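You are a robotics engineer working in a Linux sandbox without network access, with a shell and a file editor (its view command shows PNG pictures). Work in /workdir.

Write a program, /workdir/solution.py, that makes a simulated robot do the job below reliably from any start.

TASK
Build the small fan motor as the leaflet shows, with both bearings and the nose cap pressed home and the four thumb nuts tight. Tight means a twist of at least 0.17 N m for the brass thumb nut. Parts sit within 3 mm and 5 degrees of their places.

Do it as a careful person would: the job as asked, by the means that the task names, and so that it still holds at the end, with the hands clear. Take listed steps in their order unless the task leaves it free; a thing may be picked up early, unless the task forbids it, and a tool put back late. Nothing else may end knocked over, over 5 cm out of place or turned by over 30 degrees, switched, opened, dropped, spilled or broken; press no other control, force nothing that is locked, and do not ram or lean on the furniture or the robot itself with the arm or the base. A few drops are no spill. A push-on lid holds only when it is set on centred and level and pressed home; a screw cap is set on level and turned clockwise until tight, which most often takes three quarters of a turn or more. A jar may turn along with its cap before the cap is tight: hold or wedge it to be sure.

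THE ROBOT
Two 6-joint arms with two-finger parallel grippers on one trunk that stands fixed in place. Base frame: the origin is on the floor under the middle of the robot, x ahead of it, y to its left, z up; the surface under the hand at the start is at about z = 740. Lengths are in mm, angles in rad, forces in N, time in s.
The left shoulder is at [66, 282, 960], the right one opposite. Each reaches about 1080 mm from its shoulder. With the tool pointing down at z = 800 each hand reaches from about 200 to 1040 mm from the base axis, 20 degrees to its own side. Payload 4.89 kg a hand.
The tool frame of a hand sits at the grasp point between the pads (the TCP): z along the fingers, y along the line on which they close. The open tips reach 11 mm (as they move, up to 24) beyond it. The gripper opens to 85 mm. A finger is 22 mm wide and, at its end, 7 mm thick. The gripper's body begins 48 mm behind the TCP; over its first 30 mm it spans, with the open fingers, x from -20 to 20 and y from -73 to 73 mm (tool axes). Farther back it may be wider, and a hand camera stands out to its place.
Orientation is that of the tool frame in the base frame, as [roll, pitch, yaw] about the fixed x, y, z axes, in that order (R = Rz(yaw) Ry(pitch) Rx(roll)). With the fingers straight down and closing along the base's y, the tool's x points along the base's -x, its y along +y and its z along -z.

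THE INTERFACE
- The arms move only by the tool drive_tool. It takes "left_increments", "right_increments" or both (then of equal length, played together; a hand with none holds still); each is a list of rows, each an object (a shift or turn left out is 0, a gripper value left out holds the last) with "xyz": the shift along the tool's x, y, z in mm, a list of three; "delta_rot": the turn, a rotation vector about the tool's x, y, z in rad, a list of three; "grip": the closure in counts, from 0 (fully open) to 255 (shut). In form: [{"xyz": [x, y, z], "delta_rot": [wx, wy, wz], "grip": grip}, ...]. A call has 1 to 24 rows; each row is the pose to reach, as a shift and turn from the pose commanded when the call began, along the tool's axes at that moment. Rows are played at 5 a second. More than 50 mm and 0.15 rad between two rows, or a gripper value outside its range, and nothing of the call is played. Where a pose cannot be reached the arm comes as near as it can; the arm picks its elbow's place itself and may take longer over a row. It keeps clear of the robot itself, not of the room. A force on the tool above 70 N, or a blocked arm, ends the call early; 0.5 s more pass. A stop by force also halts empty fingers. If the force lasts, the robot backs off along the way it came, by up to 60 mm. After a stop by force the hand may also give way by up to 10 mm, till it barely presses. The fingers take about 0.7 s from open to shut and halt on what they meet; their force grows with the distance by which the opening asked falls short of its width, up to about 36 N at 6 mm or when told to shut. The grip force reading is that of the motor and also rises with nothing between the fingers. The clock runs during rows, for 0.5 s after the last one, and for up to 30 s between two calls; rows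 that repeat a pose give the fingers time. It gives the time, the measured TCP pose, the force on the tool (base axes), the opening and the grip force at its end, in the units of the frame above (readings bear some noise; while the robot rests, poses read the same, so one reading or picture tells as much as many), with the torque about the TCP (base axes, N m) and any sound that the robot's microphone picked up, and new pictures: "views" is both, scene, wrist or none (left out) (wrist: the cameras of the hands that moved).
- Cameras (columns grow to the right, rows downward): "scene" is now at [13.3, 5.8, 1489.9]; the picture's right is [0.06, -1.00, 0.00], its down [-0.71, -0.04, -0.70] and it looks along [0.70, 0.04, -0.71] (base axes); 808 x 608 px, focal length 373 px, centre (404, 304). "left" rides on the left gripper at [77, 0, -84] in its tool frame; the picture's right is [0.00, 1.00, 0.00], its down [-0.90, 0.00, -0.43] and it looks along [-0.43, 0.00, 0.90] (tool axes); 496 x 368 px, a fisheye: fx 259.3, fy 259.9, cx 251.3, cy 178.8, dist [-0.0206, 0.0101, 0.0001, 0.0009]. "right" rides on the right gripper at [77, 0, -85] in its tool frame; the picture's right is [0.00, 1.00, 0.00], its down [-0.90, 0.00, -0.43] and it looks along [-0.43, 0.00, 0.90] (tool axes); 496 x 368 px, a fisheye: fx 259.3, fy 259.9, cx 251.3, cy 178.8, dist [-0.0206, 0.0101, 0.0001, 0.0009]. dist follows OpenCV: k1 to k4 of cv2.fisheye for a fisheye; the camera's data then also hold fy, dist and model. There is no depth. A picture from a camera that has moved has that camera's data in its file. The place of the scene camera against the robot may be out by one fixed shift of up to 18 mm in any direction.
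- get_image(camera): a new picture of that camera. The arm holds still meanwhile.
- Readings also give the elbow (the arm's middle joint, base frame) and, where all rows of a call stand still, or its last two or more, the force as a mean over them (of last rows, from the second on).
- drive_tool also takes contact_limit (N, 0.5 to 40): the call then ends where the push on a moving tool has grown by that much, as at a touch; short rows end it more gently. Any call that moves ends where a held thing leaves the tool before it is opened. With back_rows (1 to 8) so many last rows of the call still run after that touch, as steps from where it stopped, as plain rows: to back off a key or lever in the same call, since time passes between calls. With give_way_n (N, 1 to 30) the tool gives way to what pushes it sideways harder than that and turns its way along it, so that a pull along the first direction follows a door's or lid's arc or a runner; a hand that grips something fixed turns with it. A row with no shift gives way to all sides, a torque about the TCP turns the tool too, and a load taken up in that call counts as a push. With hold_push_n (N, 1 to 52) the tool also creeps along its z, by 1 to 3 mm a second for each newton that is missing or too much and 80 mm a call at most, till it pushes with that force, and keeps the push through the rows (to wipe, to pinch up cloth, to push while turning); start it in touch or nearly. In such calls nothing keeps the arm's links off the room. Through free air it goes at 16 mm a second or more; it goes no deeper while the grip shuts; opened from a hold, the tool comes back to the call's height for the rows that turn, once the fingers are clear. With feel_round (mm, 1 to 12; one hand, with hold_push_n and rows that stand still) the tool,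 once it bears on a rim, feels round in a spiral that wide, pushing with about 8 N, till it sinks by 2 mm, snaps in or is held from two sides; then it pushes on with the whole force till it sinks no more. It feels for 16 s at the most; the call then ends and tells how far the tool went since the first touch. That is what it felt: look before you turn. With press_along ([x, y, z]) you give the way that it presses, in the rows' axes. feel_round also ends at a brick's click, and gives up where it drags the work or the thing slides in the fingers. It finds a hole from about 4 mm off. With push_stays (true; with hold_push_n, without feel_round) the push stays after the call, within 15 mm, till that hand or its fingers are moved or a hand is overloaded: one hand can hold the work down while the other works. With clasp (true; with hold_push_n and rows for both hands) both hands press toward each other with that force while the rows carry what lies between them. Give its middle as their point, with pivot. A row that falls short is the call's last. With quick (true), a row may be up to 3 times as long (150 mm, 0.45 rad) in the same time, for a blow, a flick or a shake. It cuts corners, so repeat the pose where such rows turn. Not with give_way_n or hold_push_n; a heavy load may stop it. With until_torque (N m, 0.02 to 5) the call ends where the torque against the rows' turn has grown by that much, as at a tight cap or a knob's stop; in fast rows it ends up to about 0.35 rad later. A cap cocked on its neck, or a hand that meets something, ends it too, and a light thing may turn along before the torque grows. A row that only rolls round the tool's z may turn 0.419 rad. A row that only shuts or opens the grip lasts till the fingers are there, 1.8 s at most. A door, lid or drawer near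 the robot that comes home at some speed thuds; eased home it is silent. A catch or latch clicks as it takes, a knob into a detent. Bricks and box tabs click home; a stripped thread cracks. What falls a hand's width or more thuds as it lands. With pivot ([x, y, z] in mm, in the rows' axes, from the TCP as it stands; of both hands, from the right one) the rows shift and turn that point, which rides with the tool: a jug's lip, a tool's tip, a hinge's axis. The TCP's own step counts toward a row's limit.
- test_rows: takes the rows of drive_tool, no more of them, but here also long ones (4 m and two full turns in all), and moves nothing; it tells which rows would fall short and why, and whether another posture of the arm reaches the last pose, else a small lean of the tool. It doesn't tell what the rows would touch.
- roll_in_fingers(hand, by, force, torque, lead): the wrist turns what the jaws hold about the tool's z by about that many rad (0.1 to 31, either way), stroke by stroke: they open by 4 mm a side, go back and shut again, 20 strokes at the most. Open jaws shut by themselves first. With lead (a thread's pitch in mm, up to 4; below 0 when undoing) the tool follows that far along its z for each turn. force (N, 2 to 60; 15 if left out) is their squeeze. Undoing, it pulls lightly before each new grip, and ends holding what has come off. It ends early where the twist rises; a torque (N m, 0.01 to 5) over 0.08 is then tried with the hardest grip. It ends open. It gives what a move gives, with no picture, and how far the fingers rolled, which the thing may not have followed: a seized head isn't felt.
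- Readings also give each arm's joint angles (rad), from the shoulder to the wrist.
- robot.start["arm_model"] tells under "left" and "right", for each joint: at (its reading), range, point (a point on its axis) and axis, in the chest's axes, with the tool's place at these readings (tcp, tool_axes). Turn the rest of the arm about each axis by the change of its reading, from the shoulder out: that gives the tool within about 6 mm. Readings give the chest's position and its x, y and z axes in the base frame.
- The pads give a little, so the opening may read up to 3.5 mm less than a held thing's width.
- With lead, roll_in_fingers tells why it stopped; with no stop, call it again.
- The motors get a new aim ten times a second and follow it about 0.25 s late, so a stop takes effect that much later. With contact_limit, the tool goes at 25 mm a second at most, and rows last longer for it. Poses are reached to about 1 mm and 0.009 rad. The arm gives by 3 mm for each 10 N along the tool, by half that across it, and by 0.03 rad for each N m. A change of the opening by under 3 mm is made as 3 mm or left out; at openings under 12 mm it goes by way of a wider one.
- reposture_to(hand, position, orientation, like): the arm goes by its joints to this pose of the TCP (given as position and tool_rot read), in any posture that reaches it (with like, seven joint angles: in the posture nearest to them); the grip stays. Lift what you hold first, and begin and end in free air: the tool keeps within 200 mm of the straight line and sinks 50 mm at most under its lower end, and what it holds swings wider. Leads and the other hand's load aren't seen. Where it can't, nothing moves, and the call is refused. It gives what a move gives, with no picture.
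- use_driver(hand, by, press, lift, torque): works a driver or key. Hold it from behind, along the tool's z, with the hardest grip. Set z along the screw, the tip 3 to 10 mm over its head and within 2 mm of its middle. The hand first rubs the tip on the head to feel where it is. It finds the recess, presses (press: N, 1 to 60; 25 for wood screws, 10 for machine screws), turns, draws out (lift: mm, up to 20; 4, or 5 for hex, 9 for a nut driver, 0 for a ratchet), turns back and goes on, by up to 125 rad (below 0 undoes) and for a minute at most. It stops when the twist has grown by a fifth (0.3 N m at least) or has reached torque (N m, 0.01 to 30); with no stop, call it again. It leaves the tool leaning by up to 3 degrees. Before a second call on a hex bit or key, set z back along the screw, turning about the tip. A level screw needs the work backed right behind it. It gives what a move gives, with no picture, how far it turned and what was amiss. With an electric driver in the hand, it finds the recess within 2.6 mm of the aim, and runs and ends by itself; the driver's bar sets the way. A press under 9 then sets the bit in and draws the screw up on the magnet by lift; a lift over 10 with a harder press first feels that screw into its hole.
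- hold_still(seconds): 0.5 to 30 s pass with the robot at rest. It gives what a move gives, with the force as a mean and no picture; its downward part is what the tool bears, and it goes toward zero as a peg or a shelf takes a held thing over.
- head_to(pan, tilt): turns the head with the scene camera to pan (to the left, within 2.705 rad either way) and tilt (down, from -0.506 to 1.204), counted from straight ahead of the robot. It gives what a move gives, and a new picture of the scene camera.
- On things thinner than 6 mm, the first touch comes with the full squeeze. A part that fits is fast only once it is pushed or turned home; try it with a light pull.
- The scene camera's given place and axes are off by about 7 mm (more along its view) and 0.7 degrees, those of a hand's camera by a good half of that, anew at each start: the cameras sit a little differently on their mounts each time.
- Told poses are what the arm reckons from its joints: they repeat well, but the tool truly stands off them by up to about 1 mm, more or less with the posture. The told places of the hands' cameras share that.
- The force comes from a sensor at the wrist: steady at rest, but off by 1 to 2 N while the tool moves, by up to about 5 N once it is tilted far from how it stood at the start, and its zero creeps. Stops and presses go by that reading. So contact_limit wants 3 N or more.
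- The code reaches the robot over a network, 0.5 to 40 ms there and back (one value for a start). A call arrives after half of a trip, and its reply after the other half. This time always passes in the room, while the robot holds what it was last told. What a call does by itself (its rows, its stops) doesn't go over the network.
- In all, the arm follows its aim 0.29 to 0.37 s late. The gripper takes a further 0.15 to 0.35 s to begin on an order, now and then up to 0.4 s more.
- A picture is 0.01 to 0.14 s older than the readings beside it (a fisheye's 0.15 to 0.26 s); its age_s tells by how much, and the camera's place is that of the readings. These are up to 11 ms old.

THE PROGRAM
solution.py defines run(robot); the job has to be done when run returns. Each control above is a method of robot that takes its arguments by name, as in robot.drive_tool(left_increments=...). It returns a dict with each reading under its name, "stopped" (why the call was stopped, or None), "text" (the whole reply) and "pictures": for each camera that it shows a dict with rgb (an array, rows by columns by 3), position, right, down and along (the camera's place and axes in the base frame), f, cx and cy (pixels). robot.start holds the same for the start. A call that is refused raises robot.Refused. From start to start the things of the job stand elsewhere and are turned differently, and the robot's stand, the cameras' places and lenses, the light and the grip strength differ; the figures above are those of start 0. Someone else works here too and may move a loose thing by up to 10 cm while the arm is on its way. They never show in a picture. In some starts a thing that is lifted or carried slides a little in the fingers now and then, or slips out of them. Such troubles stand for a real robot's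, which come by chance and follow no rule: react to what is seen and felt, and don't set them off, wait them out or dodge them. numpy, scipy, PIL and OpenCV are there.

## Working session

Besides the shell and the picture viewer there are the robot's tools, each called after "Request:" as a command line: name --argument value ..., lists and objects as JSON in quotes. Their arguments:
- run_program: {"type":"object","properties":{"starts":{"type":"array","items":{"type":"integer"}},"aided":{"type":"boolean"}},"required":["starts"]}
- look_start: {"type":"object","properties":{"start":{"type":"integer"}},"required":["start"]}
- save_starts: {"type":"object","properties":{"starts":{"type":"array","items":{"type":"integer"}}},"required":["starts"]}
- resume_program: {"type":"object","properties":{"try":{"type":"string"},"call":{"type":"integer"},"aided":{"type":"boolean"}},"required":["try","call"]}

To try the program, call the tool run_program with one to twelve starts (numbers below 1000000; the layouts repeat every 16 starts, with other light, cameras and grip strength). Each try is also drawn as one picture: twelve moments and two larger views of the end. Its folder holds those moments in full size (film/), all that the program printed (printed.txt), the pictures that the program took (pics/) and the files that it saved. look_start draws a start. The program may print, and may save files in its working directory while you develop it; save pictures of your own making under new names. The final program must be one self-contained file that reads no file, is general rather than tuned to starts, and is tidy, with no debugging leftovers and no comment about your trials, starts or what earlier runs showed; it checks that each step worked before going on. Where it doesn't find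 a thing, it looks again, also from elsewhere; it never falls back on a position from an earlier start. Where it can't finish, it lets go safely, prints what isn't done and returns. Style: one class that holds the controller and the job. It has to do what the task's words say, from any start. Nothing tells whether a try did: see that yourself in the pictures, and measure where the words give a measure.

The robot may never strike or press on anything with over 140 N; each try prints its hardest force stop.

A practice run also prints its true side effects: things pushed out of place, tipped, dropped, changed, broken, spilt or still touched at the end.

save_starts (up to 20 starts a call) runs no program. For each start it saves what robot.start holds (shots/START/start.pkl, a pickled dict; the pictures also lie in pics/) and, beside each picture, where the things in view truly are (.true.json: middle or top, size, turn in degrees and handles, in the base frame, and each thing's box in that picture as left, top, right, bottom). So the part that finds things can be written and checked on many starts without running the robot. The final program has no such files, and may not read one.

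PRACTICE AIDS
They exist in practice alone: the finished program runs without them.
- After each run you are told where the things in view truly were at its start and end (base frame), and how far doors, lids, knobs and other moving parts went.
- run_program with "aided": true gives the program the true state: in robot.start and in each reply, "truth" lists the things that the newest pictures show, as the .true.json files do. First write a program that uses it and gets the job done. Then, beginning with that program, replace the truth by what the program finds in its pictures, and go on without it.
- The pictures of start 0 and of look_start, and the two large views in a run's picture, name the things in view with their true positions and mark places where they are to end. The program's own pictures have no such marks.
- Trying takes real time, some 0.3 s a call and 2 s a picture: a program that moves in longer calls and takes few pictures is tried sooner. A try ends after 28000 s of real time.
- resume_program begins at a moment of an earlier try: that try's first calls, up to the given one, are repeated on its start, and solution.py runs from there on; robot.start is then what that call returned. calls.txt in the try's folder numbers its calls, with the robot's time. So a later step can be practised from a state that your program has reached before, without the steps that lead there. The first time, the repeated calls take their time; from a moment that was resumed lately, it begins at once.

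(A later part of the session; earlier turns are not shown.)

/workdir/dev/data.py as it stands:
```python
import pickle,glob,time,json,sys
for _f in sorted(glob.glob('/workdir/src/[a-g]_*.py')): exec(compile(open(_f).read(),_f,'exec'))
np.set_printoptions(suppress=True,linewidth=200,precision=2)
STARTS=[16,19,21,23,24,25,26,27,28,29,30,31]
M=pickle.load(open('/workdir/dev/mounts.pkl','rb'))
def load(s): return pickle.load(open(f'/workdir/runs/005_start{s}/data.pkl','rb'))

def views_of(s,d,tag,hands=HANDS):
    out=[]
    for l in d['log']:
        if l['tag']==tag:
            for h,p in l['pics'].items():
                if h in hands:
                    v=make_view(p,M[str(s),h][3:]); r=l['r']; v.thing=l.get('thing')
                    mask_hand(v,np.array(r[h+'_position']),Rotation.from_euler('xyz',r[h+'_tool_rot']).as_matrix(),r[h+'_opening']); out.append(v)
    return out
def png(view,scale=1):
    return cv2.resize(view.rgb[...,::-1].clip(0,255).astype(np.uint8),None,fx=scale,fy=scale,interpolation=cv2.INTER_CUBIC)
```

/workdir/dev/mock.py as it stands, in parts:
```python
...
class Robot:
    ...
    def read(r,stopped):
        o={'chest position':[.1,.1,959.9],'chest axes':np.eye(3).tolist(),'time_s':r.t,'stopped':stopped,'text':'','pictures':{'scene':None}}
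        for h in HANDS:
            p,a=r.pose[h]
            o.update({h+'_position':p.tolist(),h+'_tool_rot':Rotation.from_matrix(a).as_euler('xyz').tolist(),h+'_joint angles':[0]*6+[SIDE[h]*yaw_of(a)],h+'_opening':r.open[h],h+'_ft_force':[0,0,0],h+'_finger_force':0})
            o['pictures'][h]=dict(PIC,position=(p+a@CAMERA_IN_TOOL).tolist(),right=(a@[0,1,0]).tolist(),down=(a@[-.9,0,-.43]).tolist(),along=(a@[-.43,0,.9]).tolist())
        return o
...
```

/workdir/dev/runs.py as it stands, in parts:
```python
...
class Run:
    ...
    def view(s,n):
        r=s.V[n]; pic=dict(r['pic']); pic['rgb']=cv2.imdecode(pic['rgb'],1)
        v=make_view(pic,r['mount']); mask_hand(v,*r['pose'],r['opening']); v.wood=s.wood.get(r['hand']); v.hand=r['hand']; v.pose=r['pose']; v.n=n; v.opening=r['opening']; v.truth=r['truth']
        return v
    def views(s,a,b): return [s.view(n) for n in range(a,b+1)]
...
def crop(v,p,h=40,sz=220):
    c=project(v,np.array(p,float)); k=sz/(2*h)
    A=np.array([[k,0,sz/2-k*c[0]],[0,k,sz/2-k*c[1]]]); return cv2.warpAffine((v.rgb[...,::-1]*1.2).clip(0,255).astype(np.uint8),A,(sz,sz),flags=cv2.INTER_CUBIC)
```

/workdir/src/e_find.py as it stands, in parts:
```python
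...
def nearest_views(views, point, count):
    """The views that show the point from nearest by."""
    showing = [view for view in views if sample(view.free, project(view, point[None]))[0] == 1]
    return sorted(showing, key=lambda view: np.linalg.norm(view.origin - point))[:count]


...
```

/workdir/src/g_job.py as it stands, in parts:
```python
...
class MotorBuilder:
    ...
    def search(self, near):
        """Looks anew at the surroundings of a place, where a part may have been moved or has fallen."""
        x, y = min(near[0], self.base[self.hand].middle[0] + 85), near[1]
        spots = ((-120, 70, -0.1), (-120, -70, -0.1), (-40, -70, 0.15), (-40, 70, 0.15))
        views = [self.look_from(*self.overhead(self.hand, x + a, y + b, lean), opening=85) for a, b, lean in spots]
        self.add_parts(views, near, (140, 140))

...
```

```bash
cd /workdir; for s in 32 33 34 35 36 38 39 40 41 43 46 47; do echo "== $s"; grep -E "SETBACK|PUSH|DELIB|LACKING|FAR BASE|REFOUND|NOT IN|FELT|LOOK AGAIN|SLID|MISS|SOUND|OFF AIM" runs/014_start$s/log.txt | cut -c1-130 | awk '{k=$5$6$7$8$9$10; if (c[k]++<2) print}' | head -24; done
```

```text
== 32
   SOUND 54 snap
c55 v43 t179 r728 OFF AIM [  0.3  -0.3 -22.3]
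c205 v91 t598 r1372 OFF AIM [-3.1  0.1 -1.9]
   SOUND 314 snap
c315 v126 t910 r1942 OFF AIM [  0.1   0.3 -22.1]
c619 v178 t2298 r5826 SLID collar [-0.18 -0.   -0.26] 0.08 0.39
c619 v178 t2298 r5826 SETBACK the collar has slid in the fingers
c635 v183 t2351 r5921 SLID collar [0.06 0.   0.02] 0.08 0.44
c636 v184 t2357 r5929 SLID collar [ 0.09 -0.    0.35] 0.08 0.41
c636 v184 t2357 r5929 SETBACK the collar has slid in the fingers
c725 v214 t2613 r6363 FELT [808.74  28.5  888.5 ] (first touch: [-1.5, -2.6, 0.3])
c734 v214 t2629 r6410 OFF AIM [  0.2   0.1 -23.7]
== 33
   SOUND 56 snap
c57 v43 t179 r804 OFF AIM [  0.2   0.1 -20.2]
c161 v78 t465 r1202 DELIBERATE DROP rotor [696.4 123.2 903.1]
c163 v78 t470 r1207 SETBACK the rotor slipped out of the fingers
   SOUND 300 snap
c315 v128 t916 r1986 DELIBERATE DROP nut [ 658.1 -124.5  875.5]
c316 v128 t918 r1989 SETBACK the nut slipped out of the fingers
c340 v137 t993 r2136 FELT [629.88 -51.1  841.5 ] (first touch: [-0.2, -0.3, -0.3])
c591 v173 t2223 r5752 SLID collar [-0.06 -0.    0.76] 0.08 0.33
c591 v173 t2223 r5752 SETBACK the collar has slid in the fingers
c624 v184 t2321 r5909 DELIBERATE DROP fan [ 702.9 -135.1  912.3]
c625 v184 t2323 r5912 SETBACK the fan slipped out of the fingers
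c671 v199 t2440 r6106 OFF AIM [ -0.7   0.  -20. ]
== 34
   SOUND 54 snap
c55 v43 t174 r722 OFF AIM [  0.    0.  -18.5]
c130 v67 t382 r1032 FELT [740.08 -50.9  768.7 ] (first touch: [-1.1, 0.7, 0.0])
c161 v78 t463 r1162 DELIBERATE DROP rotor [766.8 147.2 903.4]
c163 v78 t468 r1169 SETBACK the rotor slipped out of the fingers
c206 v118 t624 r1489 SETBACK the rotor is not where it was
   SOUND 355 snap
c356 v165 t1053 r2182 OFF AIM [ -0.5   0.3 -20.6]
c435 v177 t1398 r3101 FELT [740.11  11.69 841.6 ] (first touch: [-0.1, -0.2, -0.2])
c704 v225 t2513 r6111 OFF AIM [ -0.1   0.  -20.9]
== 35
   SOUND 54 snap
c55 v43 t173 r713 OFF AIM [ -0.1   0.2 -17.8]
c94 v55 t288 r893 FELT [690.93  60.66 769.5 ] ()
c109 v60 t327 r945 SETBACK the short spacer slipped out of the fingers
   SOUND 237 thud
c237 v104 t685 r1543 SETBACK the long spacer slipped out of the fingers
c251 v114 t757 r1688 SETBACK the long spacer is not where it was
c279 v126 t880 r1896 SETBACK the long spacer is not where it was
c345 v198 t1194 r2506 MISS 1.36 0.00
c352 v202 t1214 r2536 SETBACK the fingers missed the long spacer
== 36
c4 v2 t10 r19 OFF AIM [ -7.4  -30.28  37.4 ]
   SOUND 71 snap
c72 v48 t234 r856 OFF AIM [ -0.1   0.  -19.6]
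   SOUND 366 snap
c367 v141 t1067 r2182 OFF AIM [  0.1   0.2 -21.3]
c371 v141 t1075 r2224 OFF AIM [  0.6   0.4 -24.1]
c628 v177 t2300 r5739 SLID collar [ 0.03  0.   -0.08] 0.08 0.43
c693 v195 t2464 r6022 OFF AIM [  0.2  -0.2 -21.9]
c697 v195 t2472 r6051 OFF AIM [  0.   -0.5 -23.7]
c698 v195 t2473 r6055 OFF AIM [-0.1  0.  -3.7]
== 38
   SOUND 54 snap
c55 v43 t179 r742 OFF AIM [ -0.5  -0.4 -18.1]
   SOUND 105 thud
c105 v60 t326 r928 SETBACK the short spacer slipped out of the fingers
c176 v86 t552 r1255 DELIBERATE DROP rotor [680.  192.3 914.9]
c178 v86 t557 r1261 SETBACK the rotor slipped out of the fingers
c263 v117 t813 r1716 SETBACK the long spacer slipped out of the fingers
c567 v168 t2195 r5628 SLID collar [-0.06  0.   -0.29] 0.09 0.32
c567 v168 t2195 r5628 SETBACK the collar has slid in the fingers
c619 v185 t2345 r5872 DELIBERATE DROP cap [640.1 -17.4 921.1]
c620 v185 t2348 r5875 SETBACK the cap slipped out of the fingers
c663 v199 t2484 r6093 OFF AIM [ -0.5   0.1 -19.6]
c667 v199 t2492 r6131 OFF AIM [  0.2   0.  -23.7]
== 39
   SOUND 54 snap
c55 v43 t174 r789 OFF AIM [ -0.2  -0.1 -21. ]
c64 v50 t206 r852 SETBACK the short spacer is not where it was
   SOUND 317 snap
c318 v133 t942 r2052 OFF AIM [ -0.2   0.4 -20.3]
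c492 v155 t1816 r4793 SETBACK what looked like a nut is a collar
== 40
c51 v43 t172 r744 FELT [659.25 -19.68 772.  ] (first touch: [-0.9, 0.4, -2.1])
   SOUND 59 snap
c60 v43 t188 r773 OFF AIM [ -0.4   0.3 -17.8]
c88 v56 t273 r902 SETBACK the short spacer is not where it was
c98 v60 t320 r949 SETBACK the short spacer slipped out of the fingers
c169 v86 t544 r1289 SETBACK the short spacer slipped out of the fingers
   SOUND 186 thud
c381 v157 t1200 r2320 OFF AIM [  0.    0.5 -18.8]
c672 v199 t2530 r5882 OFF AIM [ -0.3  -0.1 -19. ]
== 41
c42 v42 t151 r711 SETBACK the bearing cannot be brought in as it is held
   SOUND 69 snap
c70 v48 t224 r832 OFF AIM [  0.3   0.1 -22.4]
c108 v60 t337 r1017 FELT [841.72  10.95 769.6 ] ()
c180 v83 t554 r1345 SLID stator [ 0.52 -0.    4.22] 0.01 0.67
c180 v83 t554 r1345 SETBACK the stator has slid in the fingers
c248 v106 t746 r1693 SETBACK the long spacer slipped out of the fingers
c267 v114 t808 r1788 SETBACK the long spacer slipped out of the fingers
c378 v152 t1149 r2326 FELT [811.13 -19.5  834.  ] (first touch: [2.2, 0.3, -16.2])
   SOUND 421 snap
c422 v164 t1278 r2580 OFF AIM [  0.2   0.6 -21.8]
c715 v211 t2619 r6400 SLID cap [ 0.37 -0.   -3.42] 0.08 0.41
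c715 v211 t2619 r6400 SETBACK the cap has slid in the fingers
c742 v217 t2686 r6507 OFF AIM [ -0.2   0.4 -21.8]
== 43
   SOUND 54 snap
c55 v43 t175 r729 OFF AIM [  1.1   0.1 -17.9]
c113 v61 t338 r957 FELT [578.57  62.04 768.5 ] (first touch: [-0.8, 1.3, 0.0])
   SOUND 282 snap
c283 v115 t814 r1787 OFF AIM [ -0.4   1.1 -17.6]
c349 v126 t1126 r2569 SETBACK the nut slipped out of the fingers
c646 v189 t2371 r5878 OFF AIM [ -0.3   0.  -18.6]
c650 v189 t2379 r5911 OFF AIM [ -0.1  -0.7 -23.7]
c653 v190 t2387 r5922 OFF AIM [ 0.2  0.  -3.2]
== 46
   SOUND 54 snap
c55 v43 t184 r699 OFF AIM [  0.   -0.1 -21.2]
c64 v51 t216 r757 SETBACK the short spacer is not where it was
c152 v79 t489 r1115 DELIBERATE DROP stator [806.4 150.9 878.8]
   SOUND 153 thud
c153 v79 t491 r1118 SETBACK the stator slipped out of the fingers
c199 v94 t635 r1409 FELT [808.04  29.9  769.7 ] (first touch: [-4.1, 1.6, -16.1])
c213 v99 t674 r1473 DELIBERATE DROP long spacer [774.7 -67.5 889.8]
c214 v99 t676 r1476 SETBACK the long spacer slipped out of the fingers
c316 v136 t994 r1960 DELIBERATE DROP plate [748.3 -84.3 879.9]
c317 v136 t996 r1963 SETBACK the plate slipped out of the fingers
c438 v163 t1482 r3120 OFF AIM [3.38 1.04 1.7 ]
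c683 v203 t2566 r6104 OFF AIM [  0.1   0.  -21.3]
== 47
   SOUND 54 snap
c55 v43 t180 r779 OFF AIM [  1.1   0.2 -20.6]
c88 v55 t283 r911 SLID short spacer [ 0.21  0.   -0.7 ] 0.09 0.36
c88 v55 t283 r911 SETBACK the short spacer has slid in the fingers
c156 v79 t484 r1196 SETBACK the short spacer is not where it was
c208 v96 t644 r1506 FELT [ 757.   -119.47  769.7 ] (first touch: [-3.5, -1.4, -15.8])
c272 v119 t831 r1810 SETBACK the long spacer slipped out of the fingers
c284 v126 t884 r1886 SETBACK there is no way to grip the long spacer
c306 v153 t984 r2063 SETBACK there is no way to grip the long spacer
c352 v211 t1204 r2472 SETBACK the long spacer is not where it was
c376 v242 t1309 r2630 SETBACK the long spacer is not where it was
```

```bash
cd /workdir; cat f.sh; cat dev/runs.py; sed -n '/^c2[23][0-9] /,$p' runs/014_start35/log.txt | grep -v "found" | ./f.sh 170 | head -70
```

```text
#!/bin/bash
sed -E 's/axes=.*width/width/; s/; the commanded[^[]*//; s/ r[0-9]+ / /; s/stopped in //; s/the force on the tool changed by as much as was asked/touch/; s/the twist at the wrist rose to the torque asked for/TORQUE/; s/ tilt 0 m 0.00//' | cut -c1-${1:-150}
from data import *
from t2 import draw
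def records(run):
    out=[]
    with open(f'/workdir/runs/{run}/views.pkl','rb') as f:
        try:
            while True: out.append(pickle.load(f))
        except (EOFError,pickle.UnpicklingError): pass
    return out
class Run:
    def __init__(s,run):
        s.name=run; s.R=records(run); s.V={r['n']:r for r in s.R if r['tag']=='view'}; s.T=[r for r in s.R if r['tag']!='view']
        s.wood=s.T[0]['wood'] if s.T else {}
        s.board=place(BOARD,*s.T[0]['board']) if s.T else None
        if s.T: s.board.slabs=[place(FIXTURES[0][0],to_base(s.board,np.array([85,160,16.])),s.board.axes),s.base()]
    def view(s,n):
        r=s.V[n]; pic=dict(r['pic']); pic['rgb']=cv2.imdecode(pic['rgb'],1)
        v=make_view(pic,r['mount']); mask_hand(v,*r['pose'],r['opening']); v.wood=s.wood.get(r['hand']); v.hand=r['hand']; v.pose=r['pose']; v.n=n; v.opening=r['opening']; v.truth=r['truth']
        return v
    def views(s,a,b): return [s.view(n) for n in range(a,b+1)]
    def base(s,t=None,hand='left'): return place(BASE,*(t or s.T[0])['base'][hand])
    def thing(s,t):
        th=place(KINDS[t['name']].shape,t['middle'],t['axes'].copy()); th.name=t['name']; return th
def crop(v,p,h=40,sz=220):
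    c=project(v,np.array(p,float)); k=sz/(2*h)
    A=np.array([[k,0,sz/2-k*c[0]],[0,k,sz/2-k*c[1]]]); return cv2.warpAffine((v.rgb[...,::-1]*1.2).clip(0,255).astype(np.uint8),A,(sz,sz),flags=cv2.INTER_CUBIC)
c221 v99 t639 mouth long spacer [692.8  61.1 872.3] [true [-0.8 -0.1 -0.3] t0] [-0.57 -0.15 -0.  ] 0.26
c223 v99 t645 STOP row 22 (right hand): touch[692.1  61.  840.3] (0.00 -1.10 1.20) 12.10
c223 v99 t645 lowered 802.10 802 (0.00 -1.10 1.20)
c225 v100 t649 confirm long spacer [692.2  61.  816. ] [true [-1.2  0.   0. ] t0] 0.34
c225 v100 t649 === STEP 9 long spacer
c229 v102 t663 examine long spacer [ 677.8 -387.5  754. ] tilt 0 m 0.56 [true [-0.8 -0.5 -0. ] t0] [-0.4  0.2  0. ] (0.41 0.56)
c229 v102 t663 plan right True [ 677.78 -387.53  778.98] -0.00 -0.00 31 (20.00 12.25 1.80) -7.75
c230 v103 t668 examine long spacer [ 677.8 -387.5  754. ] tilt 0 m 0.55 [true [-0.8 -0.5 -0. ] t0] [ 0.03 -0.    0.  ] (0.41 0.55 0.37)
c230 v103 t668 plan right True [ 677.81 -387.53  778.98] -0.00 -0.00 31 (20.00 12.25 1.80) -7.75
c232 v103 t673 at part long spacer [ 677.8 -387.5  754. ] tilt 0 m 0.55 [true [-0.8 -0.5 -0. ] t0] [ 0.09 -0.27 -0.08]
c233 v103 t675 held name=long spacer middle=[-0.31  0.   24.  ] width=13 lean=-0.00 twist=0.00 12.10 38.00
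c235 v104 t676 carried long spacer [ 678.1 -387.5  779.5] [true [-1.1  0.5  0.5] t1]
c235 v104 t676 hold long spacer [0.05 0.   0.17] 0.00 0.35
c235 v104 t676 fly [822. 822. 822. 826. 822. 904. 947. 947.] 22
   SOUND 237 thud
c237 v104 t685 STOP row 16 (right hand): the held thing left the tool[637.   -7.2 945.2] (0.20 -0.90 0.00) 0.00
c237 v104 t685 SETBACK the long spacer slipped out of the fingers
c237 v104 t685 === STEP 9 long spacer
c246 v110 t740 examine long spacer [638.  -25.9 776. ] tilt 0 m 0.23 [true [ 0.  -0.1  2. ] t0] [-2.01  0.25  0.  ] (0.31 0.53)
c251 v114 t757 SETBACK the long spacer is not where it was
c251 v114 t757 === STEP 9 long spacer
c255 v116 t782 examine long spacer [ 789.8 -355.4  766. ] tilt 0 m 0.60 [true [-0.8 -0.6 -0. ] t0] [-0.23  0.67 -0.  ] (0.47 0.55)
c255 v116 t782 plan right True [ 789.84 -355.42  790.98] -0.00 -0.00 31 (20.00 12.25 1.40) -7.11
c257 v117 t789 examine long spacer [ 789.8 -355.5  766. ] tilt 0 m 0.61 [true [-0.8 -0.5 -0. ] t0] [ 0.   -0.12 -0.  ] (0.47 0.54 0.47)
c257 v117 t789 plan right True [ 789.84 -355.55  790.98] -0.00 -0.00 31 (20.00 12.25 1.40) -7.11
c259 v117 t793 at part long spacer [ 789.8 -355.5  766. ] tilt 0 m 0.61 [true [-0.8 -0.5 -0. ] t0] [0.36 0.55 0.12]
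c260 v117 t795 held name=long spacer middle=[ 0.41 -0.   25.2 ] width=13 lean=0.00 twist=0.00 12.90 37.70
c262 v118 t797 carried long spacer [ 789.7 -355.   791.3] [true [-0.7  0.  -0.3] t0]
c262 v118 t797 hold long spacer [-0.14  0.   -0.02] 0.01 0.36
c262 v118 t797 fly [823. 823. 823. 825. 861. 948. 948.] 25
c265 v119 t809 carried long spacer [630.1  61.2 922.1] [true [-1.1  0.8 -0.1] t0]
c265 v119 t809 hold long spacer [0.09 0.   0.13] 0.00 0.22
c265 v119 t809 base [0.34 0.07 0.  ] 1.85 0.84
c267 v119 t813 mouth long spacer [630.5  61.7 873.1] [true [-0.5  0.3 -0.1] t0] [-0.17 -0.71 -0.  ] -0.26
c269 v119 t819 STOP row 22 (right hand): touch[630.6  60.3 841.2] (0.40 -0.20 1.80) 12.50
c269 v119 t819 lowered 802.00 802 (0.40 -0.20 1.80)
c271 v120 t823 confirm long spacer [630.4  60.9 816. ] [true [-0.4  0.1  0. ] t0] 0.43
c271 v120 t823 === STEP 10 long spacer
c274 v122 t864 examine long spacer [638.1 -25.9 776. ] tilt 0 m 0.18 [true [-0.1 -0.1  2. ] t0] [-1.49 -0.04  0.  ] (0.29 0.49)
c279 v126 t880 SETBACK the long spacer is not where it was
c279 v126 t880 === STEP 10 long spacer
c283 v129 t918 examine long spacer [ 479.9 -166.8  752.6] tilt 120 m 0.23  [-2.21  1.35 -3.49] (0.16 0.16 0.24)
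c287 v133 t928 SETBACK the long spacer is not where it was
c287 v133 t928 === STEP 10 long spacer
c305 v159 t1017 examine long spacer [638.4 -25.8 776. ] tilt 0 m 0.14 [true [-0.4 -0.2  2. ] t0] [-1.34  0.17 -0.  ] (0.27 0.48)
c310 v163 t1034 SETBACK the long spacer is not where it was
c310 v163 t1034 === STEP 10 long spacer
c330 v190 t1125 examine long spacer [480.6 -73.8 751.2] tilt 116 m 0.21  [-0.98  0.98 -4.55] (0.21 0.13 0.17)
c334 v194 t1137 SETBACK the long spacer is not where it was
c334 v194 t1137 === STEP 10 long spacer
c339 v197 t1167 examine long spacer [ 657.2 -377.2  746.3] tilt 90 m 0.25  [ 2.12 -3.17 -5.14] (0.22 0.13 0.26)
c339 v197 t1167 plan right False [ 657.08 -361.12  762.44] 1.58 -1.05 22 (7.99 8.98 1.67) 117.33
c342 v198 t1184 examine long spacer [ 657.  -377.4  746.3] tilt 90 m 0.25  [-0.16 -0.25 -0.  ] (0.18 0.15 0.26 0.21)
c342 v198 t1184 plan right False [ 656.93 -361.37  762.44] 1.58 -1.05 31 (5.64 8.98 1.67) 117.70
c344 v198 t1192 STOP row 9 (right hand): touch[ 656.7 -361.4  763.8] (0.10 -1.50 0.10) 30.80
c344 v198 t1192 at part long spacer [ 657.  -377.4  746.3] tilt 90 m 0.25  [-0.23 -0.03  1.36]
c345 v198 t1194 MISS 1.36 0.00
c352 v202 t1214 SETBACK the fingers missed the long spacer
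c352 v202 t1214 === STEP 10 long spacer
c356 v205 t1237 examine cap [ 658.  -372.5  751.3] tilt 113 m 0.23  [-6.75 -5.41  4.99] (0.24 0.14 0.24)
c360 v209 t1249 SETBACK the long spacer is not where it was
c360 v209 t1249 === STEP 10 long spacer
c379 v236 t1334 examine cap [482.7 -68.3 751.8] tilt 117 m 0.25  [-6.78 -9.57  5.45] (0.24 0.30 0.14)
c383 v240 t1344 SETBACK the long spacer is not where it was
c383 v240 t1344 === STEP 10 long spacer
c402 v267 t1426 examine long spacer [640.3 436.6 746.3] tilt 90 m 0.22  [-0.23  2.34 -4.67] (0.15 0.18 0.26)
c406 v271 t1439 SETBACK the long spacer is not where it was
c406 v271 t1439 === STEP 10 long spacer
c425 v298 t1526 examine cap [ 632.8 -370.3  751.5] tilt 117 m 0.21  [-9.46  4.06  1.29] (0.11 0.28 0.17)
c429 v302 t1538 SETBACK the long spacer is not where it was
```

```bash
cd /workdir; sed -n '/^c27[0-9] /,$p' runs/014_start47/log.txt | ./f.sh 170 | head -40; echo; grep -n -E "nut" runs/014_start39/log.txt | grep -E "found|examine|SETBACK" | ./f.sh 170 | head -40; sed -n '/^c48[0-9] /,$p' runs/014_start39/log.txt | ./f.sh 170 | grep -v roll | head -30
```

```text
c271 v119 t828 carried long spacer [ 584.2 -381.9  778.8] [true [-0.2 -0.1  0.2] t1]
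c271 v119 t828 hold long spacer [-0.21  0.   -0.3 ] 0.01 0.29
c271 v119 t828 fly [823. 823. 826. 823. 823. 861. 905. 948. 948.] 17
c272 v119 t831 STOP row 14 (right hand): the held thing left the tool[ 666.8 -289.5  822.7] (-0.40 -0.60 -0.40) 0.00
c272 v119 t831 SETBACK the long spacer slipped out of the fingers
c272 v119 t831 === STEP 10 long spacer
c284 v126 t884 examine long spacer [1004.4 -231.6  746.3] tilt 90 m 0.30  [-0.5   8.06 -0.  ] (0.17 0.26 0.29)
c284 v126 t884 SETBACK there is no way to grip the long spacer
c284 v126 t884 === STEP 10 long spacer
c299 v150 t926 found long spacer [1003.8 -229.8  746.3] tilt 90 m 0.33 
c299 v150 t926 found long spacer [ 976.  -543.8  746.3] tilt 90 m 0.27 
c299 v150 t926 found long spacer [740.1 285.  751.3] tilt 102 m 0.26 
c306 v153 t984 examine long spacer [1013.1 -299.5  746.3] tilt 90 m 0.27  [-0.01  0.46  0.  ] (0.18 0.22 0.27)
c306 v153 t984 SETBACK there is no way to grip the long spacer
c306 v153 t984 === STEP 10 long spacer
c321 v177 t1030 found bearing [817.5  39.3 770.4] tilt 86 m 0.41 
c321 v177 t1030 found long spacer [1004.4 -232.6  746.3] tilt 90 m 0.35 
c321 v177 t1030 found long spacer [1008.6 -264.3  746.3] tilt 90 m 0.32 
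c321 v177 t1030 found long spacer [ 741.4 -523.4  751.8] tilt 103 m 0.27 
c321 v177 t1030 found long spacer [ 888.8 -501.9  751.9] tilt 62 m 0.27 
c321 v177 t1030 found long spacer [ 601.9 -493.3  751.1] tilt 78 m 0.26 
c321 v177 t1030 found long spacer [ 976.5 -544.   746.3] tilt 90 m 0.26 
c327 v180 t1087 examine long spacer [1007.2 -255.7  746.3] tilt 90 m 0.28  [-1.4   8.59 -0.  ] (0.11 0.28 0.28)
c327 v180 t1087 SETBACK there is no way to grip the long spacer
c327 v180 t1087 === STEP 10 long spacer
c342 v204 t1133 found long spacer [ 913.6 -193.4  746.3] tilt 90 m 0.28 
c342 v204 t1133 found long spacer [ 741.9 -523.5  752.6] tilt 107 m 0.28 
c342 v204 t1133 found long spacer [741.4 284.8 751.6] tilt 102 m 0.27 
c342 v204 t1133 found long spacer [ 588.9 -197.2  750.8] tilt 88 m 0.26 
c342 v204 t1133 found long spacer [ 977.1 -542.   746.3] tilt 90 m 0.26 
c342 v204 t1133 found long spacer [ 889.1 -501.8  752.4] tilt 64 m 0.25 
c348 v207 t1191 examine long spacer [ 912.3 -192.1  746.3] tilt 90 m 0.15  [-1.33  1.27 -0.  ] (0.14 0.12 0.08)
c352 v211 t1204 SETBACK the long spacer is not where it was
c352 v211 t1204 === STEP 10 long spacer
c367 v235 t1246 found long spacer [ 740.2 -522.9  746.3] tilt 90 m 0.29 
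c367 v235 t1246 found long spacer [ 975.9 -543.2  746.3] tilt 90 m 0.27 
c367 v235 t1246 found long spacer [740.1 284.9 751.8] tilt 102 m 0.27 
c367 v235 t1246 found long spacer [ 914.7 -177.4  746.3] tilt 90 m 0.25 
c372 v238 t1296 examine long spacer [ 740.7 -525.5  746.3] tilt 90 m 0.22  [ 0.5  -2.58  0.  ] (0.11 0.15 0.26)
c376 v242 t1309 found long spacer [ 739.4 -523.4  751.4] tilt 105 m 0.26 

11:c32 v38 t85 found nut [ 835.4 -410.   764. ] tilt 0 m 0.79 
14:c32 v38 t85 found nut [ 699.8 -450.7  764. ] tilt 0 m 0.76 
17:c32 v38 t85 found nut [ 701.5 -357.   764. ] tilt 0 m 0.72 
22:c32 v38 t85 found nut [ 887.1 -222.   755. ] tilt 20 m 0.55 [true [-0.1 -0.  -0. ] t160]
293:c324 v136 t966 examine nut [ 835.9 -409.8  764. ] tilt 0 m 0.73  [ 0.54  0.22 -0.  ] (0.65 0.61)
295:c326 v137 t973 examine nut [ 836.  -409.7  764. ] tilt 0 m 0.78  [ 0.08  0.13 -0.  ] (0.65 0.62 0.66)
328:c379 v142 t1244 examine nut [ 699.8 -450.7  764. ] tilt 0 m 0.72 [true [ 0.2 -0.3 -0. ] t0] [ 0.01 -0.    0.  ] (0.63 0.61)
330:c380 v143 t1249 examine nut [ 700.  -450.6  764. ] tilt 0 m 0.76 [true [ 0.  -0.4 -0. ] t0] [ 0.11  0.15 -0.  ] (0.63 0.61 0.64)
364:c436 v148 t1532 examine nut [ 701.8 -356.8  764. ] tilt 0 m 0.73  [ 0.35  0.12 -0.  ] (0.66 0.60)
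366:c437 v149 t1537 examine nut [ 701.9 -356.7  764. ] tilt 0 m 0.78  [0.05 0.18 0.  ] (0.65 0.61 0.65)
400:c492 v155 t1816 SETBACK what looked like a nut is a collar
c487 v152 t1791 confirm nut [678.3 -39.2 848. ]  0.65
c487 v152 t1791 === STEP 16 nut
c492 v155 t1816 examine collar [ 891.  -222.4  747. ] tilt 0 m 0.40  [ 3.84 -0.43 -8.04] (0.27 0.29 0.44)
c492 v155 t1816 SETBACK what looked like a nut is a collar
c492 v155 t1816 === STEP 16 nut
```

```bash
cd /workdir/dev; cat > w1.py <<'E'
from runs import *
rows=[]
r=Run('014_start35'); rows.append(np.hstack([crop(r.view(n),[638,-26,778],45,250) for n in (105,106,107,109,110)]))
r=Run('014_start47'); rows.append(np.hstack([crop(r.view(n),[650,-308,772],55,250) for n in (120,122,124,125,126)]))
r=Run('014_start39'); V=nearest_views(r.views(15,38),np.array([887,-222,755.]),3); rows.append(np.hstack([crop(v,[887,-222,755],30,250) for v in V]+[crop(r.view(n),[887,-222,755],50,250) for n in (154,155)]))
cv2.imwrite('/tmp/a.png',np.vstack(rows))
E
python3 w1.py
```

```text
(no output)
```

View /tmp/a.png

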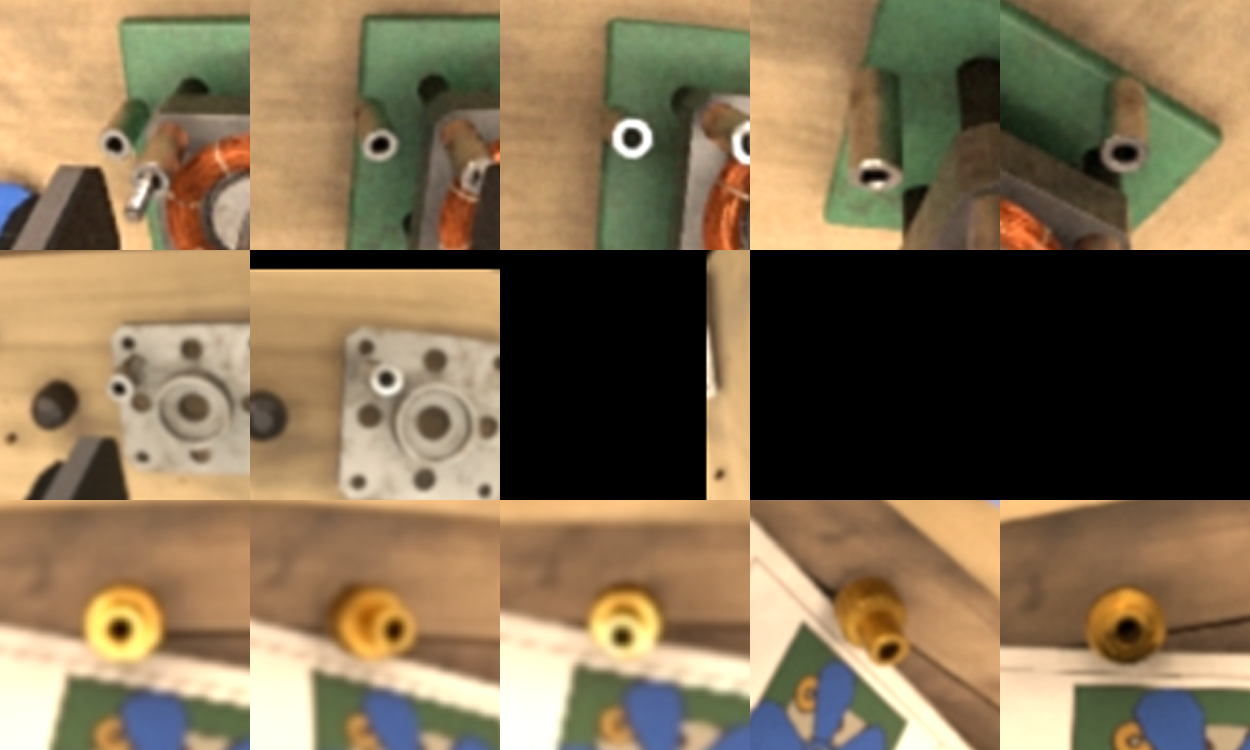

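```bash
cd /workdir; for s in 32 33 34 36 38 39 40 41 43 46; do echo -n "$s: "; grep -E " roll | confirm nut" runs/014_start$s/log.txt | awk '{if ($5=="roll") {n++; t+=$6; last=$0} else {printf "%d/%.1f%s ", n, t, (last ~ /torque asked/ ? "T" : "?"); n=0; t=0}}'; echo -n " press:"; grep " press " runs/014_start$s/log.txt | awk '{printf " %s", $7}'; echo; done; grep -E " roll " runs/014_start32/log.txt | sed -n 14,20p | ./f.sh 200; for p in "46 c19[2-9]" "47 c20[1-8]" "41 c37[1-8]"; do set -- $p; grep -E "^$2 " runs/014_start$1/log.txt | ./f.sh 150; echo; done
```

```text
32: 19/37.6T 18/36.9T 18/36.9T 18/36.9T  press: 0.09 -0.71 0.54 -0.56 0.39 0.29
33: 18/36.9T 18/36.9T 18/36.9T 18/36.9T  press: 1.19 0.29 1.34 0.34 0.19 0.09
34: 19/37.6T 18/36.9T 18/36.9T 19/37.6T  press: 1.29 0.19 1.44 0.34 0.29 0.09
36: 18/36.9T 19/37.6T 19/37.6T 18/36.9T  press: 1.99 0.79 2.04 1.24 1.14 0.94 2.29 2.19 1.99 1.79
38: 18/36.9T 18/36.9T 18/36.9T 18/36.8T  press: 0.69 -0.11 0.74 0.04 1.29 1.19 1.19 0.99
39: 18/36.9T 19/37.6T 18/36.9T  press: 0.99 0.19 1.44 0.04
40: 18/36.9T 19/37.6T 19/37.6T 19/37.6T  press: 0.79 -0.21 1.04 0.04 1.19 0.99
41: 18/36.9T 18/36.9T 18/36.9T 19/37.6T  press: 0.69 -0.21 0.84 -0.06 -0.21 -0.41
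43: 18/36.9T 18/36.9T 18/36.9T 18/36.9T  press: 1.09 0.29 1.34 0.54 1.19 1.09 1.29 1.09
46: 18/36.9T 19/37.8T 18/36.8T 18/36.8T  press: 1.29 0.29 1.24 0.34 0.29 0.19
c362 v132 t1136 roll 2.09 2 [ 0.21 -0.19 -0.32] -0.27 31.70 None
c364 v132 t1148 roll 2.09 2 [-0.19 -0.49 -0.89] -0.26 31.70 None
c366 v132 t1161 roll 2.09 2 [ 0.61 -0.59  0.64] -0.27 31.70 None
c368 v132 t1173 roll 2.09 2 [ 0.31 -0.29 -0.72] -0.26 31.70 None
c370 v132 t1186 roll 2.09 2 [ 0.11 -0.29 -0.09] -0.27 31.70 None
c372 v132 t1202 roll 0.00 2 [-0.29  0.21 -0.16] 1.64 31.20 TORQUE
c408 v143 t1312 roll 2.09 2 [ 0.51  0.45 -0.16] -0.27 31.70 None
c192 v94 t611 carried rotor [811.2  29.3 928.8] [true [-1.2 -0.3  0.2] t0]
c192 v94 t611 hold rotor [-0.2   0.    0.49] 0.00 0.44
c192 v94 t611 base [ 0.37 -0.11  0.  ] 0.92 0.98
c194 v94 t616 mouth rotor [811.4  29.7 855.9] [true [-1.4  0.3  0.1] t0] [-0.13 -0.36 -0.  ] 0.00
c196 v94 t619 STOP row 6 (right hand): touch[811.9  29.  904.6] (-0.20 -0.40 -1.80) 9.60
c196 v94 t619 lowered 786.00 770 (-0.20 -0.40 -1.80)
c198 v94 t622 STOP row 3 (right hand): touch[811.6  29.1 904.4] (-0.10 -0.10 -0.70) 9.60
c198 v94 t622 lowered 785.80 770 (-0.10 -0.10 -0.70)
c199 v94 t635 STOP row 5 (right hand): it sank and bears again, or is held from two sides[807.8  30.8 888.3] (-0.30 -0.10 0.20) 9.60
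c199 v94 t635 FELT [808.04  29.9  769.7 ] (first touch: [-4.1, 1.6, -16.1])

c201 v96 t625 carried rotor [ 759.3 -118.9  929.9] [true [-0.3 -1.1  0.1] t0]
c201 v96 t625 hold rotor [0.12 0.   0.63] 0.02 0.37
c201 v96 t625 base [ 0.16 -0.56  0.  ] 0.12 0.98
c203 v96 t630 mouth rotor [ 759.8 -119.3  856.4] [true [ 0.2 -0.7 -0.4] t0] [ 0.22  0.36 -0.  ] 0.00
c205 v96 t633 STOP row 6 (right hand): touch[ 760.  -119.3  905.6] (-0.70 -0.50 -1.90) 9.50
c205 v96 t633 lowered 785.80 770 (-0.70 -0.50 -1.90)
c207 v96 t636 STOP row 3 (right hand): touch[ 760.3 -119.2  905.3] (0.10 -0.40 -2.20) 9.50
c207 v96 t636 lowered 785.50 770 (0.10 -0.40 -2.20)
c208 v96 t644 STOP row 5 (right hand): it sank and bears again, or is held from two sides[ 757.2 -120.5  889.5] (0.20 -0.50 -0.50) 9.50
c208 v96 t644 FELT [ 757.   -119.47  769.7 ] (first touch: [-3.5, -1.4, -15.8])

c371 v152 t1135 carried plate [808.6 -20.9 917.4] [true [-0.6 -0.1  0.6] t0]
c371 v152 t1135 hold plate [ 0.76  0.   -0.29] 0.00 0.56
c371 v152 t1135 base [-0.09 -0.03  0.  ] 0.85 1.00
c373 v152 t1139 mouth plate [809.9 -20.8 867.6] [true [-0.9 -0.2  0.4] t0] [-0.57  0.25 -0.  ] 0.00
c375 v152 t1142 STOP row 5 (right hand): touch[808.2 -20.2 864.5] (-0.80 0.00 0.50) 80.00
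c375 v152 t1142 lowered 850.30 833.30 (-0.80 0.00 0.50)
c377 v152 t1144 STOP row 4 (right hand): touch[808.3 -20.1 864.3] (-0.80 -1.20 0.40) 80.00
c377 v152 t1144 lowered 850.10 833.30 (-0.80 -1.20 0.40)
c378 v152 t1149 STOP row 5 (right hand): it sank and bears again, or is held from two sides[810.6 -19.7 848.2] (-1.10 -2.00 1.70) 80.00
c378 v152 t1149 FELT [811.13 -19.5  834.  ] (first touch: [2.2, 0.3, -16.2])
```

```bash
cd /workdir/dev; cat u7.py | head -40; cat > w2.py <<'E'
from runs import *
import re,glob,collections
S=collections.defaultdict(list)
for f in sorted(glob.glob('/workdir/runs/014_*/log.txt')):
    L=open(f).read().splitlines()
    for i,l in enumerate(L):
        m=re.search(r'(hold|SLID) ([a-z ]+) \[(.*?)\] ([\d.]+) ([-\d.]+)',l)
        if m and ' carried ' in L[i-1]:
            t=re.search(r'\[true \[(.*?)\] t(\d+)',L[i-1]); lift=' held ' in L[i-2]
            d=np.array(m[3].split(),float)
            S[m[2]].append((lift,np.linalg.norm(d),float(m[4]),float(m[5]),int(t[2]) if t else -1,f[-10:-8],l[:14],d))
for k,v in S.items():
    a=np.array([x[:5] for x in v],float)
    print(k,len(v),'slide p50/p90 %.2f %.2f tip p50/p90 %.3f %.3f merit p10 %.2f'%(*np.percentile(a[:,1],[50,90]),*np.percentile(a[:,2],[50,90]),np.percentile(a[:,3],10)))
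    for x in v:
        if (x[1]>1.3 or x[2]>0.05) and not x[0]: print('    ',x[5],x[6],x[7],'tip',x[2],'m',x[3],'true tilt',x[4])
E
python3 w2.py
```

```text
from runs import *
rng=np.random.default_rng(0); res={}
for run in sys.argv[1:]:
    r=Run(run)
    for t in r.T:
        if t['tag']=='carried' and not (run=='013_start32' and (t['n']>210 or 167<t['n']<180)) and not (run=='013_start37' and t['n']==69):
            v=r.view(t['n']); p,ax=v.pose; hold=SimpleNamespace(**t['hold']); true=carried(hold,p,ax)
            for k in range(2):
                h=SimpleNamespace(**t['hold'])
                if k:
                    h.middle=h.middle-[rng.normal()*0.7,0,rng.uniform(2,8)]; h.axes=turn([0,rng.normal()*0.05,0])@h.axes
                th=seen_hold(h,p,ax,v)
                foot=(to_base(th,np.zeros(3))-to_base(true,np.zeros(3)))@ax
                d=(th.middle-carried(h,p,ax).middle)@ax; tip=rotvec(th.axes@carried(h,p,ax).axes.T)@ax[:,1]
                alarm=np.hypot(d[0],d[2])>2.5 or abs(tip)>0.08
                if alarm and not k: print(run,t['n'],t['name'],d,round(tip,2))
                res.setdefault((t['name'],k>0),[]).append([foot[0],foot[2],rotvec(th.axes@true.axes.T)@ax[:,1],th.merit,alarm,foot[1]])
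for k,e in sorted(res.items()):
    e=np.array(e); print(k,len(e),'rms',np.sqrt((e[:,:3]**2).mean(0)),'max',abs(e[:,:3]).max(0),'merit',e[:,3].min().round(2),np.median(e[:,3]).round(2),'alarm',e[:,4].mean().round(2),'y',e[:,5].std().round(2))
bearing 58 slide p50/p90 0.29 0.55 tip p50/p90 0.000 0.010 merit p10 0.62
short spacer 114 slide p50/p90 0.26 0.64 tip p50/p90 0.010 0.020 merit p10 0.25
     47 c88 v55 t283 r [ 0.21  0.   -0.7 ] tip 0.09 m 0.36 true tilt 0
stator 28 slide p50/p90 0.62 0.97 tip p50/p90 0.000 0.000 merit p10 0.61
     41 c180 v83 t554  [ 0.52 -0.    4.22] tip 0.01 m 0.67 true tilt 0
rotor 31 slide p50/p90 0.53 0.97 tip p50/p90 0.020 0.020 merit p10 0.44
long spacer 109 slide p50/p90 0.35 0.81 tip p50/p90 0.010 0.020 merit p10 0.22
plate 21 slide p50/p90 0.45 0.78 tip p50/p90 0.000 0.010 merit p10 0.55
nut 110 slide p50/p90 0.29 0.64 tip p50/p90 0.000 0.010 merit p10 0.44
     36 c556 v166 t197 [-0.84  0.   -1.13] tip 0.0 m 0.53 true tilt -1
collar 33 slide p50/p90 0.26 0.59 tip p50/p90 0.010 0.080 merit p10 0.29
     32 c619 v178 t229 [-0.18 -0.   -0.26] tip 0.08 m 0.39 true tilt 0
     32 c636 v184 t235 [ 0.09 -0.    0.35] tip 0.08 m 0.41 true tilt 0
     33 c591 v173 t222 [-0.06 -0.    0.76] tip 0.08 m 0.33 true tilt 0
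     34 c637 v207 t233 [-0.13  0.    1.5 ] tip 0.0 m 0.31 true tilt 0
     36 c628 v177 t230 [ 0.03  0.   -0.08] tip 0.08 m 0.43 true tilt 0
     38 c567 v168 t219 [-0.06  0.   -0.29] tip 0.09 m 0.32 true tilt 0
fan 21 slide p50/p90 0.41 0.59 tip p50/p90 0.000 0.010 merit p10 0.23
cap 30 slide p50/p90 1.05 1.53 tip p50/p90 0.010 0.020 merit p10 0.40
     33 c659 v199 t242 [-0.17  0.   -1.3 ] tip 0.01 m 0.42 true tilt -1
     34 c692 v225 t249 [-0.23  0.   -1.61] tip 0.01 m 0.42 true tilt -1
     41 c715 v211 t261 [ 0.37 -0.   -3.42] tip 0.08 m 0.41 true tilt -1
     41 c730 v217 t266 [-0.15 -0.   -1.48] tip 0.01 m 0.44 true tilt -1
```

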